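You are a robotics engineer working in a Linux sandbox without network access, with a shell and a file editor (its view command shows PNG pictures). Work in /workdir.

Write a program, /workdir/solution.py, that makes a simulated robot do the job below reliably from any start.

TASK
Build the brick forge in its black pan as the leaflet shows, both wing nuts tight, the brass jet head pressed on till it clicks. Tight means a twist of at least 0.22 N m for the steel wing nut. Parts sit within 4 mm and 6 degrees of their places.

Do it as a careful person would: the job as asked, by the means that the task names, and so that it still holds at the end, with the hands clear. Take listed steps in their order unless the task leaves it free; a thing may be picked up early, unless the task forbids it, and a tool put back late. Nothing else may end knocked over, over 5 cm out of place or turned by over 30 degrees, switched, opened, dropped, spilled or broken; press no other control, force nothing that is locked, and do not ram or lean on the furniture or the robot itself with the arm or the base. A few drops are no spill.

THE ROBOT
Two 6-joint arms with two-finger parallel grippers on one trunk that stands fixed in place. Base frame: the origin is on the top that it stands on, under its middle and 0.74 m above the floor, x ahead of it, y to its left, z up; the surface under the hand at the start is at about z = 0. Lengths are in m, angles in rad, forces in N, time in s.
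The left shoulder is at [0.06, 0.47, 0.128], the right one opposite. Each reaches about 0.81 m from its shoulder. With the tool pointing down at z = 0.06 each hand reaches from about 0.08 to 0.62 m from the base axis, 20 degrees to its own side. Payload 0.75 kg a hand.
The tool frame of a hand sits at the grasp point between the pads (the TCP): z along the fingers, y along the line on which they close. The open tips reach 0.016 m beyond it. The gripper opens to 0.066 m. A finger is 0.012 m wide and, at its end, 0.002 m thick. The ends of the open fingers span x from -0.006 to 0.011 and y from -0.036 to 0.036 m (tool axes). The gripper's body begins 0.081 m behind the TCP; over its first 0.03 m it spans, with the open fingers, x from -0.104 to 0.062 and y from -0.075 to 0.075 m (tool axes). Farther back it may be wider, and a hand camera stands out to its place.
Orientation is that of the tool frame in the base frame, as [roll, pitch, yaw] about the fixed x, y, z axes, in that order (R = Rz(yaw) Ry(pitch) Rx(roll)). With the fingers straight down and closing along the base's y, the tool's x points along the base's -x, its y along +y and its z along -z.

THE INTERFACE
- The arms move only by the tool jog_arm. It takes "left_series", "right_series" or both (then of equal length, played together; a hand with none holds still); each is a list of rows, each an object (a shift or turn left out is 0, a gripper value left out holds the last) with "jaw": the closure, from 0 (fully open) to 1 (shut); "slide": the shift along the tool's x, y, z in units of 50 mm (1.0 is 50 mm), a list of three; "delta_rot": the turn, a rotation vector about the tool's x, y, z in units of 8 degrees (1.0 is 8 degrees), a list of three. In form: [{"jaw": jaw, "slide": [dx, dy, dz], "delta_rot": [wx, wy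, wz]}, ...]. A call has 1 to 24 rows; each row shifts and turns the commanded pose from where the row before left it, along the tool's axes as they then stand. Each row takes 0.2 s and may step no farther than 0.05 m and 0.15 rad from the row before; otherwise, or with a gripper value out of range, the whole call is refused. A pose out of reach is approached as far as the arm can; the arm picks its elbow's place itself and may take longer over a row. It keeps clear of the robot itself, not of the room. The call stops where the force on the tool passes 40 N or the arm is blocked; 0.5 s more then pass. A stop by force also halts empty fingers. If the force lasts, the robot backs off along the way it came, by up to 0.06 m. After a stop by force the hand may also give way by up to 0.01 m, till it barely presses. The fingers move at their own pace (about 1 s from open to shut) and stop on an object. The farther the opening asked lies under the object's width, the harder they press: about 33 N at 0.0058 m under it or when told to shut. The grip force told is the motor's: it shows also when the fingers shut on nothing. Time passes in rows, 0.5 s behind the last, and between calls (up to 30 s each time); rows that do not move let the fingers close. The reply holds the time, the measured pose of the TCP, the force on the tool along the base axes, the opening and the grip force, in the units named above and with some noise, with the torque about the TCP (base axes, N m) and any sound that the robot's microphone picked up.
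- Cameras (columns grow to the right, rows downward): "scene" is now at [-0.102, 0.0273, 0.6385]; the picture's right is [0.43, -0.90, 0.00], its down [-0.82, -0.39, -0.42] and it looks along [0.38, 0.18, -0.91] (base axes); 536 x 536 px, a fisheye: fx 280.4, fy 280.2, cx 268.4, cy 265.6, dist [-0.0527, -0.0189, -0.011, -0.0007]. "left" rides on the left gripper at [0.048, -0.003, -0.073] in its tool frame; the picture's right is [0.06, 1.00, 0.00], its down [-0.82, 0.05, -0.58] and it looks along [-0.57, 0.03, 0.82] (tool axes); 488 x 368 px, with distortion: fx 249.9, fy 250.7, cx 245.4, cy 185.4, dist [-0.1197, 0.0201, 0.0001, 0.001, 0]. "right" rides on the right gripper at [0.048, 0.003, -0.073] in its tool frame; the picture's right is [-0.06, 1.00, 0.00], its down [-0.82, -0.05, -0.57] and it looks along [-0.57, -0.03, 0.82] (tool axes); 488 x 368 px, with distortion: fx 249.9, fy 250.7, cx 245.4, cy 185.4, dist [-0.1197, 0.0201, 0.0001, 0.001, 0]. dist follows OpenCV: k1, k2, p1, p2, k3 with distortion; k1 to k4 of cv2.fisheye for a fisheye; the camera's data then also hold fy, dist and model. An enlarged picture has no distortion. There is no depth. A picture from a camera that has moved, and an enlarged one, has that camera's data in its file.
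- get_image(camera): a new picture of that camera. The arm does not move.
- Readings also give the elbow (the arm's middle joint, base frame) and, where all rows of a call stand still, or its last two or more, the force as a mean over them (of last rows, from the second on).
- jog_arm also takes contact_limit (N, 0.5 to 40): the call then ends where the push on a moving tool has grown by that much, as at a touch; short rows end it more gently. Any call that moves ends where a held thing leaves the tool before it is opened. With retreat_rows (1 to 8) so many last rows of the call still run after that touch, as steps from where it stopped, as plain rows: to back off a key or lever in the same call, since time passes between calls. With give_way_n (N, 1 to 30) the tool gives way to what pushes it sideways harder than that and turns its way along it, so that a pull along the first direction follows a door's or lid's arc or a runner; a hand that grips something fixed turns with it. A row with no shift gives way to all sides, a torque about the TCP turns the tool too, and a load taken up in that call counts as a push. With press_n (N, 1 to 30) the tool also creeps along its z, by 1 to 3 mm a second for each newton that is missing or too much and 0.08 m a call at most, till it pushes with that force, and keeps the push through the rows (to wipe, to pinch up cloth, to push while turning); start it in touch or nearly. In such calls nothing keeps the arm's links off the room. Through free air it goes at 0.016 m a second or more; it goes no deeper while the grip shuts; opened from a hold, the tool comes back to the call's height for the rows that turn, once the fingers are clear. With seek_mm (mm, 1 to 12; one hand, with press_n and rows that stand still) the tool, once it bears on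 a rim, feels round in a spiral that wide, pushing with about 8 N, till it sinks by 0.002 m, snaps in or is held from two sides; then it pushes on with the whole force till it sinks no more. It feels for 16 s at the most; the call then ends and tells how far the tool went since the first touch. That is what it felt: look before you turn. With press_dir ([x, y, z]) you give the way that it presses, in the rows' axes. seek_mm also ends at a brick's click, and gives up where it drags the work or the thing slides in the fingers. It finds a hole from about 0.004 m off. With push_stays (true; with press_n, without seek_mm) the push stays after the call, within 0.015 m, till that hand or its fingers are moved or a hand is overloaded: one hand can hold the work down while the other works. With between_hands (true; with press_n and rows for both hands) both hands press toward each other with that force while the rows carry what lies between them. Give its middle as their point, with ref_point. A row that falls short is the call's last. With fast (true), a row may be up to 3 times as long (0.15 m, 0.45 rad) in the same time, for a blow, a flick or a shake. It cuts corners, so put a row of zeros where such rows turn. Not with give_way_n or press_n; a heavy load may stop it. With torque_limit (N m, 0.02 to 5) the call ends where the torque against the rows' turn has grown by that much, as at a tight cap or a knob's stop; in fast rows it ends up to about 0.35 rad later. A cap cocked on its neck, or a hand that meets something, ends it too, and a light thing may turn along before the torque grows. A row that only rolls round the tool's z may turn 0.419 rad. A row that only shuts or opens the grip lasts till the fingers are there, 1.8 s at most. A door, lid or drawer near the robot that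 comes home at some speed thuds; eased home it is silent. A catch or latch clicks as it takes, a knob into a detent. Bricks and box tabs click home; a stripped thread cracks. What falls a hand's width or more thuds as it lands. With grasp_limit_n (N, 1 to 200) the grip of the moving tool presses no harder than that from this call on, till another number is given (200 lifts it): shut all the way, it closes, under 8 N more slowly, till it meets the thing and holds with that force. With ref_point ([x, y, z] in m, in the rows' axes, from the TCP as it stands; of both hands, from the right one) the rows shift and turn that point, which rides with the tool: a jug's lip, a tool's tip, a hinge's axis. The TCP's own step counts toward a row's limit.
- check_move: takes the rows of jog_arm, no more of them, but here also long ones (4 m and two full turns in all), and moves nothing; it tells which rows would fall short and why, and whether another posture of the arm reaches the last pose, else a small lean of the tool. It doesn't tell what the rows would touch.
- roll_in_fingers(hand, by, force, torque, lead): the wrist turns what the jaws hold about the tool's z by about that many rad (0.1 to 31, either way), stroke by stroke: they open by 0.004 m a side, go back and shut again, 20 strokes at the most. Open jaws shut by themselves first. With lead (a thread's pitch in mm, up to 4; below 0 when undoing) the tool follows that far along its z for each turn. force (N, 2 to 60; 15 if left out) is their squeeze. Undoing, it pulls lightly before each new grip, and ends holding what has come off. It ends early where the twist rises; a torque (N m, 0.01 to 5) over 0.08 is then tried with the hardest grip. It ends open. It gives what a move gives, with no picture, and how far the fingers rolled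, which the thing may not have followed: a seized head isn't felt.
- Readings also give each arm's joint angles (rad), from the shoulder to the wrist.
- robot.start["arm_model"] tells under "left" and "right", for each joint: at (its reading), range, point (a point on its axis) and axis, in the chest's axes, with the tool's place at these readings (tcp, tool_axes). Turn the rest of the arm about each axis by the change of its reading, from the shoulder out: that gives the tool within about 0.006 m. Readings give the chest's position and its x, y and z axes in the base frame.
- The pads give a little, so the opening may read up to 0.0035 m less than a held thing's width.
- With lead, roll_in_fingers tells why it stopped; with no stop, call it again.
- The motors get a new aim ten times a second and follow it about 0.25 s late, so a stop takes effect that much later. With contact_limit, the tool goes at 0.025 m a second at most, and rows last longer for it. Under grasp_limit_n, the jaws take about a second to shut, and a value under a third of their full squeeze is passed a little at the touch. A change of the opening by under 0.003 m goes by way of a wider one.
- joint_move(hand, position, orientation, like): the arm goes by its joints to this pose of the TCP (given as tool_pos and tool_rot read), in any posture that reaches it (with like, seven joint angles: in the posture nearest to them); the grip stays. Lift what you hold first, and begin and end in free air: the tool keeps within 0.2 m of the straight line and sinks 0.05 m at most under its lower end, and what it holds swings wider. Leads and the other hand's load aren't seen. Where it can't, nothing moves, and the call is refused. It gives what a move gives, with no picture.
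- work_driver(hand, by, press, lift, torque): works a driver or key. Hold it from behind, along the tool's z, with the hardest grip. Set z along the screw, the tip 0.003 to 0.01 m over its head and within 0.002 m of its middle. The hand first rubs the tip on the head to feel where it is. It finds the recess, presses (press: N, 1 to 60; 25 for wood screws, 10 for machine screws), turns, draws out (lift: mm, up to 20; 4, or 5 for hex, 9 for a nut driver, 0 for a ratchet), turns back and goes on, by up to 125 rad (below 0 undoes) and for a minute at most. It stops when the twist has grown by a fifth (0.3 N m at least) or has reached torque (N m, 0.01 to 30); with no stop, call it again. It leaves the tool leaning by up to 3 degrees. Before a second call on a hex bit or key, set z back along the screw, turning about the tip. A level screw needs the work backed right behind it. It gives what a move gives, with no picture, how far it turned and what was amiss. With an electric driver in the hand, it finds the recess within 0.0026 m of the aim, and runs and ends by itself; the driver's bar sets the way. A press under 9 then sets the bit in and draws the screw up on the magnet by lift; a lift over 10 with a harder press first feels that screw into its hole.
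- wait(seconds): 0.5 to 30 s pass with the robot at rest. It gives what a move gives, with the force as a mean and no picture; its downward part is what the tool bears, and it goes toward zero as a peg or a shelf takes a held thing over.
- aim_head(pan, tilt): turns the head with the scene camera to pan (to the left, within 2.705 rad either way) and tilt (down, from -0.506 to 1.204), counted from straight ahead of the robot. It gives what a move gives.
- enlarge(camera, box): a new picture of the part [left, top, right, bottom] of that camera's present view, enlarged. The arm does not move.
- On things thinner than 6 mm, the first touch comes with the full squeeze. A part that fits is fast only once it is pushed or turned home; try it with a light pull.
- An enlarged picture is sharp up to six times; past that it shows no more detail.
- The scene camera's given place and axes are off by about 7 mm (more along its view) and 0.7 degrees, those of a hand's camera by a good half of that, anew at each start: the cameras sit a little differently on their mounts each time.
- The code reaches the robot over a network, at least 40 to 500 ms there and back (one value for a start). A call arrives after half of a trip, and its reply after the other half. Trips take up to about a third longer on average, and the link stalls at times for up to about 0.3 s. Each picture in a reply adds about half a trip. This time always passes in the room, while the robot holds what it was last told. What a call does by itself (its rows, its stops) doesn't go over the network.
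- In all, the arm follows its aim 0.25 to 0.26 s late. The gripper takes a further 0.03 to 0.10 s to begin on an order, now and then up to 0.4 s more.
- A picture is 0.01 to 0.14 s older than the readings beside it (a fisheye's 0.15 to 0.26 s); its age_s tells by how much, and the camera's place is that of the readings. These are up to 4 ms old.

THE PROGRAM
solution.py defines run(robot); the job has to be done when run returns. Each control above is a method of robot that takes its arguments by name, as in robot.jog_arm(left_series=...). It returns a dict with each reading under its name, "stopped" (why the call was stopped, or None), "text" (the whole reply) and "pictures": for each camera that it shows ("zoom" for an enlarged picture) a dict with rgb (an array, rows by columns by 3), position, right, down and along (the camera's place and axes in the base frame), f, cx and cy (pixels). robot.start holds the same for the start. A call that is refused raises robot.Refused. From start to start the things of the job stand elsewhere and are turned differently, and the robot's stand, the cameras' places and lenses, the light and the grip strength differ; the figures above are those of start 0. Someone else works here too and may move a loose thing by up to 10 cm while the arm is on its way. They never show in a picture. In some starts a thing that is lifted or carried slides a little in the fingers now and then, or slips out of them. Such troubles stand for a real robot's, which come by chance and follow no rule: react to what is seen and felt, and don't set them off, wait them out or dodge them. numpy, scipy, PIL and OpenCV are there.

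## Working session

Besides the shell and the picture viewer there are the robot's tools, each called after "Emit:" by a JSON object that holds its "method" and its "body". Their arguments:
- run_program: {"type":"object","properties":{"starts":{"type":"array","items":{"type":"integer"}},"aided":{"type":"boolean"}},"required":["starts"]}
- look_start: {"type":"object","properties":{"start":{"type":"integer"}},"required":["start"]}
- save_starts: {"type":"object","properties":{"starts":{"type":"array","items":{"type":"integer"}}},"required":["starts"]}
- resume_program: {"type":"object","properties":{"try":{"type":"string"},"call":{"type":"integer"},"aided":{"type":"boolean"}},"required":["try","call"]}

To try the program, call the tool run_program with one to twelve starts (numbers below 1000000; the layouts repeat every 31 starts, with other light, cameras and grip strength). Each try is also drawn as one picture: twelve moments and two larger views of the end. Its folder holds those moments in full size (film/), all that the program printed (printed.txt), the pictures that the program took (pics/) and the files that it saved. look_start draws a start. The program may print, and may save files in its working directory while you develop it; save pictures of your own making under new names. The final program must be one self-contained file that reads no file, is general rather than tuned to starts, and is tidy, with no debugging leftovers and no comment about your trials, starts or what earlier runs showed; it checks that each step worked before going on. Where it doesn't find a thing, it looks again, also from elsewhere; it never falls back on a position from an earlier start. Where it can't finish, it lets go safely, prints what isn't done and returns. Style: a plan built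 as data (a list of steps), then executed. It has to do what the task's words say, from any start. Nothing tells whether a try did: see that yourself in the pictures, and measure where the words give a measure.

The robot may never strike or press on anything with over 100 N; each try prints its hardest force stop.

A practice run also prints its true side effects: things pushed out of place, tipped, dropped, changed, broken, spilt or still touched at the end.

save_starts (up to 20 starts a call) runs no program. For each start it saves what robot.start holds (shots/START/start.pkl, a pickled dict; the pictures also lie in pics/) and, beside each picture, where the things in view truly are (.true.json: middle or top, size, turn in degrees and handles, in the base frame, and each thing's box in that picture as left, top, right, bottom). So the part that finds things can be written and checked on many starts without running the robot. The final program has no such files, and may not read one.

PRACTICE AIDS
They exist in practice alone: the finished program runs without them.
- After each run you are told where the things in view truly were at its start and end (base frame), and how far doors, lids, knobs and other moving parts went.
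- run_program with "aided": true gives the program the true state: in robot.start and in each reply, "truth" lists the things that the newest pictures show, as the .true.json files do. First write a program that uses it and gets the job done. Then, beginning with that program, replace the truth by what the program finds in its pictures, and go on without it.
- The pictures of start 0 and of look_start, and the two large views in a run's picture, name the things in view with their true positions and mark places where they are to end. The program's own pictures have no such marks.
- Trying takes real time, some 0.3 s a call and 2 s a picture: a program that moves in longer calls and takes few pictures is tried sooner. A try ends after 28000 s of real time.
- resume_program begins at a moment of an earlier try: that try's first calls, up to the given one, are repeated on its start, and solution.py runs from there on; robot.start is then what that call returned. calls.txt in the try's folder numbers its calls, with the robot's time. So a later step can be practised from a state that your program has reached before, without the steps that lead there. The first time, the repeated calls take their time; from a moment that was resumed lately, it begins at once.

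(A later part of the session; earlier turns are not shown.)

Emit:
{"method": "run_program", "body": {"starts": [37,48], "aided": false}}

```text
start 37: the program ran to its end; ended at 1064 s after 683 calls; force stops 0; side effects: none; picture: runs/030_start37/film.png
truly, at the start (base frame, m): orange hearth tile middle [0.115, 0.148, 0.013], turned -144.0 degrees; back wall brick middle [0.296, 0.18, 0.043], turned -69.0 degrees; long wall brick middle [0.175, 0.317, 0.043], turned -172.0 degrees; long wall brick middle [0.467, 0.247, 0.043], turned -79.0 degrees; orange door brick middle [0.367, -0.414, 0.028], turned 179.0 degrees; forge roof middle [0.386, -0.251, 0.031], turned 86.0 degrees; burner tube middle [0.403, -0.536, 0.058], turned 177.0 degrees; steel wing nut middle [0.328, 0.323, 0.013], turned 79.0 degrees; steel wing nut middle [0.141, 0.02, 0.013], turned 41.0 degrees; brass jet head middle [0.201, -0.257, 0.03], turned -22.0 degrees; leaflet middle [0.612, -0.359, 0.133], turned -86.0 degrees
truly, at the end (base frame, m): orange hearth tile middle [0.369, -0.001, 0.041], turned -90.0 degrees; back wall brick middle [0.461, 0.001, 0.071], turned -90.0 degrees; long wall brick middle [0.369, 0.048, 0.07], turned -90.0 degrees; long wall brick middle [0.369, -0.046, 0.07], turned -90.0 degrees; orange door brick middle [0.275, 0.001, 0.056], turned -90.0 degrees; forge roof middle [0.388, 0.001, 0.143], turned 90.0 degrees; burner tube middle [0.388, 0.001, 0.179], turned 172.0 degrees; steel wing nut middle [0.386, 0.089, 0.153], turned -78.0 degrees; steel wing nut middle [0.386, -0.089, 0.152], turned 83.0 degrees; brass jet head middle [0.388, 0.001, 0.248], turned 72.0 degrees; leaflet middle [0.612, -0.359, 0.133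], turned -86.0 degrees
put the burner tube in: the tube is not seen in its place
stand the door in its slot: the door is not seen in its place
The forge is built.

start 48: the program ran to its end; ended at 511 s after 332 calls; force stops 0; side effects: none; picture: runs/030_start48/film.png
truly, at the start (base frame, m): orange hearth tile middle [0.554, 0.235, 0.013], turned 163.0 degrees; back wall brick middle [0.567, 0.053, 0.043], turned 167.0 degrees; long wall brick middle [0.086, 0.176, 0.043], turned -58.0 degrees; long wall brick middle [0.276, 0.281, 0.043], turned -123.0 degrees; orange door brick middle [0.123, -0.317, 0.028], turned 105.0 degrees; forge roof middle [0.391, -0.239, 0.031], turned 172.0 degrees; burner tube middle [0.303, -0.406, 0.058], turned -44.0 degrees; steel wing nut middle [0.206, 0.139, 0.013], turned -124.0 degrees; steel wing nut middle [0.216, 0.406, 0.013], turned -115.0 degrees; brass jet head middle [0.177, -0.099, 0.027], turned -152.0 degrees; leaflet middle [0.629, -0.224, 0.133], turned -89.0 degrees
truly, at the end (base frame, m): orange hearth tile middle [0.374, 0.049, 0.041], turned -90.0 degrees; back wall brick middle [0.567, 0.053, 0.043], turned 167.0 degrees; long wall brick middle [0.086, 0.176, 0.043], turned -58.0 degrees; long wall brick middle [0.276, 0.281, 0.043], turned -123.0 degrees; orange door brick middle [0.123, -0.317, 0.028], turned 105.0 degrees; forge roof middle [0.391, -0.239, 0.031], turned 172.0 degrees; burner tube middle [0.303, -0.406, 0.058], turned -44.0 degrees; steel wing nut middle [0.206, 0.139, 0.013], turned -124.0 degrees; steel wing nut middle [0.216, 0.406, 0.013], turned -115.0 degrees; brass jet head middle [0.177, -0.099, 0.027], turned -152.0 degrees
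lay the hearth tile: the left arm was stopped in row 4 (left hand): the held thing left the tool; the commanded pose is now the measured one
lay the hearth tile: no tile is in sight
lay the hearth tile: no tile is in sight
lay the hearth tile: no tile is in sight
lay the hearth tile: no tile is in sight
lay the hearth tile: no tile is in sight
Stopped: could not lay the hearth tile.  Not done: lay the hearth tile, stand the back wall, stand the right wall, stand the left wall, lay the roof on, start the left wing nut, run the left wing nut down, start the right wing nut, run the right wing nut down, tighten the right wing nut, tighten the left wing nut, tighten the right wing nut again, put the burner tube in, press the jet head on, stand the door in its slot
```

View /workdir/runs/030_start48/film.png

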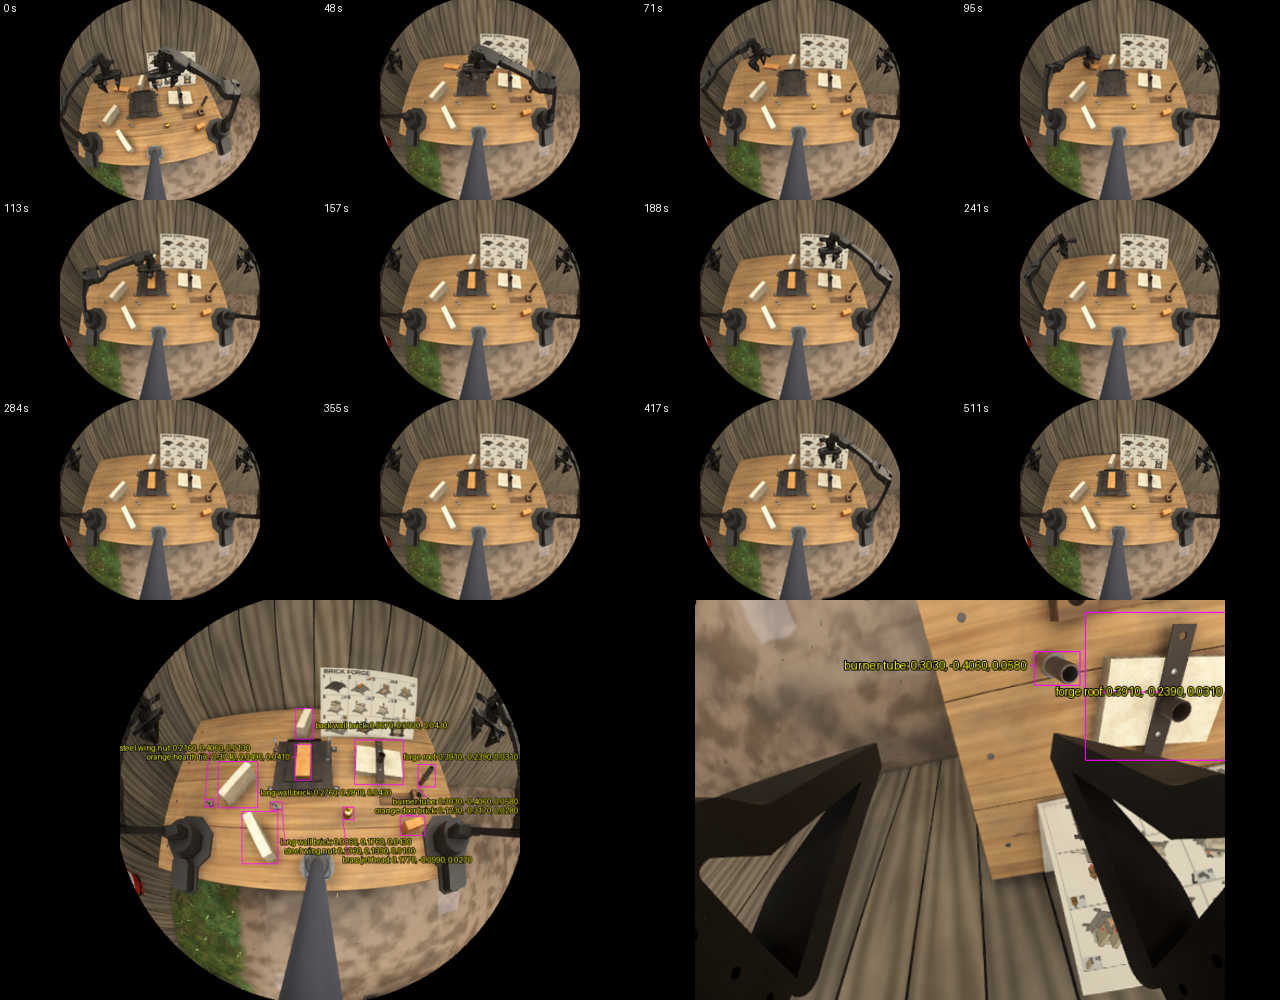

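```bash
cd /workdir; sed -n 120,215p runs/030_start48/calls.txt | cut -c1-170
```

```text
120 204.9 s enlarge
121 205.0 s enlarge
122 205.1 s enlarge
123 207.1 s enlarge
124 208.0 s enlarge
125 208.3 s enlarge
126 208.4 s enlarge
127 208.5 s enlarge
128 208.6 s enlarge
129 208.7 s enlarge
130 208.8 s enlarge
131 215.7 s jog_arm
132 216.6 s jog_arm
133 216.6 s enlarge
134 222.3 s jog_arm
135 227.5 s jog_arm
136 228.2 s jog_arm
137 228.3 s enlarge
138 233.9 s jog_arm
139 234.7 s jog_arm
140 236.0 s jog_arm
141 237.0 s jog_arm
142 237.0 s enlarge
143 240.6 s jog_arm
144 240.6 s enlarge
145 243.3 s jog_arm
146 244.2 s jog_arm
147 244.3 s enlarge
148 249.2 s jog_arm
149 249.2 s enlarge
150 254.5 s jog_arm
151 256.1 s jog_arm
152 257.1 s jog_arm
153 257.1 s enlarge
154 260.8 s jog_arm
155 260.8 s enlarge
156 263.6 s jog_arm
157 264.4 s jog_arm
158 264.5 s enlarge
159 269.3 s jog_arm
160 269.4 s enlarge
161 270.8 s wait
162 271.9 s wait
163 272.8 s jog_arm
164 274.6 s jog_arm
165 279.0 s jog_arm
166 279.8 s jog_arm
167 279.9 s enlarge
168 280.2 s enlarge
169 280.3 s enlarge
170 280.4 s enlarge
171 280.5 s enlarge
172 280.6 s enlarge
173 280.7 s enlarge
174 283.1 s enlarge
175 283.8 s enlarge
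176 284.0 s enlarge
177 284.1 s enlarge
178 284.2 s enlarge
179 284.4 s enlarge
180 284.5 s enlarge
181 284.6 s enlarge
182 292.2 s jog_arm
183 292.3 s enlarge
184 298.0 s jog_arm
185 298.8 s jog_arm
186 303.8 s jog_arm
187 304.6 s jog_arm
188 304.7 s enlarge
189 310.3 s jog_arm
190 311.1 s jog_arm
191 312.4 s jog_arm
192 313.4 s jog_arm
193 313.4 s enlarge
194 317.2 s jog_arm
195 317.2 s enlarge
196 319.9 s jog_arm
197 320.7 s jog_arm
198 320.8 s enlarge
199 325.8 s jog_arm
200 325.9 s enlarge
201 330.9 s jog_arm
202 332.2 s jog_arm
203 333.1 s jog_arm
204 333.2 s enlarge
205 336.6 s jog_arm
206 337.5 s jog_arm
207 337.5 s enlarge
208 340.2 s jog_arm
209 341.0 s jog_arm
210 341.1 s enlarge
211 346.0 s jog_arm
212 346.1 s enlarge
213 347.4 s wait
214 348.5 s wait
215 349.5 s jog_arm
```

```bash
cd /workdir/runs; for p in tile "back wall" "[dt] wall" roof nut tube jet door; do echo "== $p"; grep -h "OFFSET" 027_start*/log.txt | grep -E "OFFSET [a-z ]*$p" | sed 's/.*OFFSET [a-z ]*//; s/{.*//' | tr '\n' ';' | tr -d ' ' | cut -c1-1100; echo; done; grep -n "PRINT" 027_start*/log.txt | cut -c1-170
```

```text
== tile
[0.6,0.1,-1.4][0.2,-0.6,0.5];[0.5,0.3,-1.7][0.1,-0.5,0.3];[-0.3,0.6,-1.6][-0.3,0.6,-0.0];[-0.1,-0.3,-1.4][0.2,-0.4,-0.0];[-1.0,-0.8,-3.1][0.1,0.2,0.0];[0.5,-1.1,-2.4][0.7,0.0,0.2];[-1.2,0.1,-1.8][0.3,0.6,0.0];[-0.7,0.9,-2.4][-0.5,0.2,0.0];[0.5,-0.3,-1.9][0.2,-0.5,0.1];[0.7,1.0,-0.8][0.6,-0.0,0.0];[-0.8,-0.0,-1.7][-0.2,0.6,0.3];[1.4,-0.2,-2.1][0.3,-0.4,0.1];

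== back wall
[-0.2,0.2,-1.8][-0.0,0.6,-0.1];[0.3,0.1,-1.3][0.3,0.2,0.1];[0.3,-0.5,-2.3][0.0,0.4,-0.2];[1.6,-0.1,-1.3][-0.1,-0.2,-0.0];[0.6,0.0,-2.0][-0.4,0.2,-0.1];[-0.4,-0.7,-1.7][-0.3,-0.4,0.1];[-0.3,0.2,-2.0][-0.0,-0.5,-0.3];[0.3,-0.8,-2.9][-0.1,-0.2,0.1];[0.0,-0.0,-2.1][0.2,0.2,-0.1];[-0.6,-0.2,-1.6][-0.4,-0.2,-0.0];[0.6,-0.3,-1.4][-0.2,-0.3,-0.1];[1.1,0.3,-1.6][-0.1,-0.5,-0.0];

== [dt] wall
[2.2,0.6,-2.9][0.9,0.1,0.3];[-0.1,-0.6,-2.0][-0.2,0.0,-0.1];[1.1,-1.0,-2.7][0.5,-0.2,-0.0];[0.3,1.2,-2.2][1.1,-0.1,0.3];[-1.1,0.0,-1.7][0.2,-0.9,0.4];[0.4,-0.6,-2.4][0.0,-0.1,-0.1];[1.4,0.3,-2.1][-0.4,-1.2,0.4];[-0.0,0.5,-2.0][0.7,-0.0,0.4];[-0.4,1.2,-2.7][0.3,0.1,0.2];[-0.2,-0.1,-2.7][0.1,-0.0,-0.0];[0.4,-1.0,-2.2][0.7,0.1,0.2];[-0.3,0.2,-2.3][-0.1,-0.2,-0.1];[-1.6,0.6,-1.6][-0.1,1.4,0.2];[0.1,-0.7,-2.5][0.1,-0.3,-0.0];[-0.3,-0.1,-2.8][0.3,0.2,0.1];[-0.4,0.3,-2.5][-0.1,-0.3,0.1];[0.6,0.8,-1.7][0.2,-1.3,-0.3];[-0.2,0.4,-2.2][-0.3,0.4,-0.1];[0.5,-0.3,-2.6][0.6,-0.0,0.0];[1.1,0.4,-2.8][0.2,0.1,-0.1];[-1.7,0.8,-1.4][-0.0,1.0,-0.0];[1.3,-0.4,-1.4][0.1,-0.3,-0.1];[2.5,0.7,-1.8][0.4,1.3,-0.0];[-0.2,0.4,-2.3][0.3,0.1,0.1];

== roof
[0.7,0.2,1.1][0.2,-0.5,-0.0];[0.9,0.9,1.4][0.1,-0.6,0.0];[0.8,0.4,0.8][0.1,-0.5,0.3];[0.7,-0.2,1.2][0.2,-0.6,0.0];[-0.1,-1.4,-0.6][-0.9,0.0,-0.3];[0.9,1.1,1.6][0.2,-0.7,0.1];[-1.0,1.0,-0.0][0.4,0.1,0.8];[1.1,1.2,-0.2][0.9,-0.2,0.0];[1.1,0.4,0.7][0.1,-0.3,0.0];[1.1,1.0,0.9][0.1,-0.5,-0.3];[1.2,1.3,1.2][0.2,-0.5,-0.1];[-0.1,0.9,0.2][0.8,0.0,0.7];

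== nut
[-0.1,0.0,0.3][0.5,-0.5,62.7];[-0.1,0.1,-6.5][0.2,0.2,-105.0];[-0.0,0.9,0.3][0.2,-0.2,62.3];[0.1,0.1,-6.8][-0.3,0.4,-110.7];[-0.2,-0.1,1.8][0.1,-1.2,87.7];[0.1,-0.1,1.8][-0.1,-0.1,93.1];[-0.2,-0.1,1.8][-0.1,-1.2,87.8];[0.2,0.2,2.0][4.8,0.8,62.7];[-0.1,-0.1,-6.3][0.3,0.2,-103.3];[-0.5,0.4,0.9][1.2,-0.3,62.9];[0.1,0.0,-6.9][-0.2,-0.1,-117.0];[-0.3,0.0,1.8][-0.1,-1.2,86.9];[0.1,0.0,1.5][0.0,-0.2,-81.7];[-0.3,0.1,1.5][-0.2,-1.0,87.0];[-0.5,-0.9,-0.1][0.2,0.6,62.8];[-0.2,-0.2,-6.5][0.8,0.4,-97.2];[0.1,-0.2,-0.8][-2.4,-0.1,62.7];[-0.0,0.0,-6.3][-0.4,-0.5,-116.0];[-0.2,0.2,1.3][1.4,0.0,-92.5];[0.0,-0.1,1.3][-0.2,0.4,100.2];[-0.2,0.1,1.4][1.3,-0.0,-92.3];[0.0,-0.4,0.7][-0.9,-0.3,62.4];[-0.0,-0.1,-6.5][0.0,0.1,-107.8];[0.3,0.4,-0.5][-0.3,0.1,62.2];[0.1,0.2,-6.8][-0.4,-0.1,-109.7];[-0.2,-0.2,1.7][-0.1,-1.2,89.6];[-0.0,-0.1,1.7][-0.0,-0.1,-83.6];[-0.3,-0.1,1.7][-0.3,-1.0,89.7];[-0.7,0.4,-0.5][-0.2,-1.1,62.8];[-0.0,0.0,-6.7][0.4,-0.8,-111.0];[-0.0,0.0,-0.9][0.5,-0.7,62.7];[-0.0,0.1,-6.7][1.0,-0.6,-121.7];[-0.2,-0.2,0.9][0.6,-1.5,86.9];[-0.1,-0.0,1.2][-0.1,0.0,-76.3];[-0.2,-0.2,0.9][0.4,-1.4,86.9

== tube
[-0.0,-2.4,2.3][-0.7,-0.3,-0.0];[-0.2,-0.3,0.6][0.4,-0.1,-0.0];[0.0,0.6,1.2][-0.1,-0.5,0.0];[-0.4,0.5,0.5][-0.3,-0.6,-0.0];[0.2,-0.5,0.9][-0.5,-0.3,-0.0];[-0.4,0.3,1.5][-0.4,-0.0,0.0];[0.6,0.8,0.1][-0.0,-0.5,-0.0];[0.4,0.7,0.5][-0.4,-0.3,0.0];[0.6,0.4,0.9][-0.3,-0.1,-0.0];[-0.7,-0.8,1.8][-0.6,0.3,-0.0];[0.8,0.6,0.5][-0.4,-0.4,-0.0];

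== jet
[1.1,0.4,-1.5][1.0,0.8,-0.0];[0.7,0.6,0.4][0.6,-1.4,-0.0];[-0.5,-0.1,-0.6][-0.9,1.1,-0.0];[0.3,0.2,0.1][1.2,-0.9,0.0];[0.6,0.8,-1.5][0.3,-1.2,-0.0];[0.9,0.5,-0.9][0.9,-1.0,-0.0];[-0.4,0.5,0.4][0.8,0.5,0.0];[0.7,2.0,0.1][1.4,-0.6,0.0];[1.7,0.8,0.1][0.8,-1.1,-0.0];[0.4,0.1,-0.4][0.8,-0.7,0.0];[1.9,1.7,0.7][0.8,-1.5,-0.0];

== door
[-1.1,-1.5,-0.5][-1.4,-0.9,0.5];[-0.5,-1.9,-1.3][-1.1,0.0,0.2];[-0.0,-1.2,-1.7][-0.2,0.2,0.1];[-0.8,-1.6,-1.3][-0.9,-0.2,0.2];[0.6,-1.4,-0.9][-0.6,-2.1,1.0];[0.8,0.5,-1.4][0.9,0.2,0.1];[0.1,-1.7,-3.3][0.9,0.1,0.1];[0.2,1.7,-2.9][-1.1,0.2,0.1];[0.1,-1.5,-1.9][-0.5,-0.1,-0.3];[-0.2,-1.3,-1.4][-0.2,0.0,0.1];

027_start1/log.txt:718:[771 1308] PRINT The forge is built.
027_start10/log.txt:371:[363 608] PRINT start the right wing nut: the left arm was stopped in row 5 (left hand): the held thing left the tool; the commanded pose is now t
027_start10/log.txt:636:[737 1171] PRINT The forge is built.
027_start11/log.txt:463:[590 1055] PRINT put the burner tube in: the tube is not seen in its place
027_start11/log.txt:584:[693 1255] PRINT The forge is built.
027_start12/log.txt:675:[761 1153] PRINT The forge is built.
027_start13/log.txt:632:[719 1248] PRINT stand the door in its slot: the right arm was stopped in row 9 (right hand): the held thing left the tool; the commanded pose is 
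027_start13/log.txt:670:[774 1360] PRINT stand the door in its slot: no door is in sight
027_start13/log.txt:707:[827 1465] PRINT stand the door in its slot: no door is in sight
027_start13/log.txt:721:[853 1499] PRINT stand the door in its slot: the door is not where it should be
027_start13/log.txt:759:[907 1600] PRINT stand the door in its slot: no door is in sight
027_start13/log.txt:795:[959 1700] PRINT stand the door in its slot: no door is in sight
027_start13/log.txt:796:[959 1700] PRINT Stopped: could not stand the door in its slot.  Not done: stand the door in its slot
027_start14/log.txt:278:[256 423] PRINT stand the right wall: the first wall is not seen in its place
027_start14/log.txt:297:[278 458] PRINT stand the right wall: the right arm was stopped in row 20 (right hand): the force on the tool passed its limit at 40 N (the readin
027_start14/log.txt:528:[522 858] PRINT start the right wing nut: the second nut is not where it should be
027_start14/log.txt:858:[936 1502] PRINT The forge is built.
027_start15/log.txt:642:[735 1079] PRINT The forge is built.
027_start3/log.txt:653:[724 1248] PRINT stand the door in its slot: the door is not seen in its place
027_start3/log.txt:657:[728 1254] PRINT The forge is built.
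027_start4/log.txt:91:[80 138] PRINT lay the hearth tile: the tile does not go down into its place
027_start4/log.txt:541:[643 1026] PRINT tighten the right wing nut again: the fingers did not close on the hub of the second nut
027_start4/log.txt:742:[824 1297] PRINT stand the door in its slot: the door is not seen in its place
027_start4/log.txt:746:[828 1302] PRINT The forge is built.
027_start5/log.txt:672:[755 1170] PRINT The forge is built.
027_start8/log.txt:537:[644 1064] PRINT press the jet head on: the jet head is not where it should be
027_start8/log.txt:656:[758 1244] PRINT The forge is built.
027_start9/log.txt:335:[322 605] PRINT start the right wing nut: the left arm was short of reach
027_start9/log.txt:348:[339 643] PRINT start the right wing nut: the left arm was short of reach
027_start9/log.txt:361:[356 681] PRINT start the right wing nut: the left arm was short of reach
027_start9/log.txt:377:[376 723] PRINT start the right wing nut: the left arm was short of reach
027_start9/log.txt:390:[392 756] PRINT start the right wing nut: the left arm was short of reach
027_start9/log.txt:404:[409 789] PRINT start the right wing nut: the left arm was short of reach
027_start9/log.txt:405:[409 789] PRINT Stopped: could not start the right wing nut.  Not done: start the right wing nut, run the right wing nut down, tighten the right wi
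```

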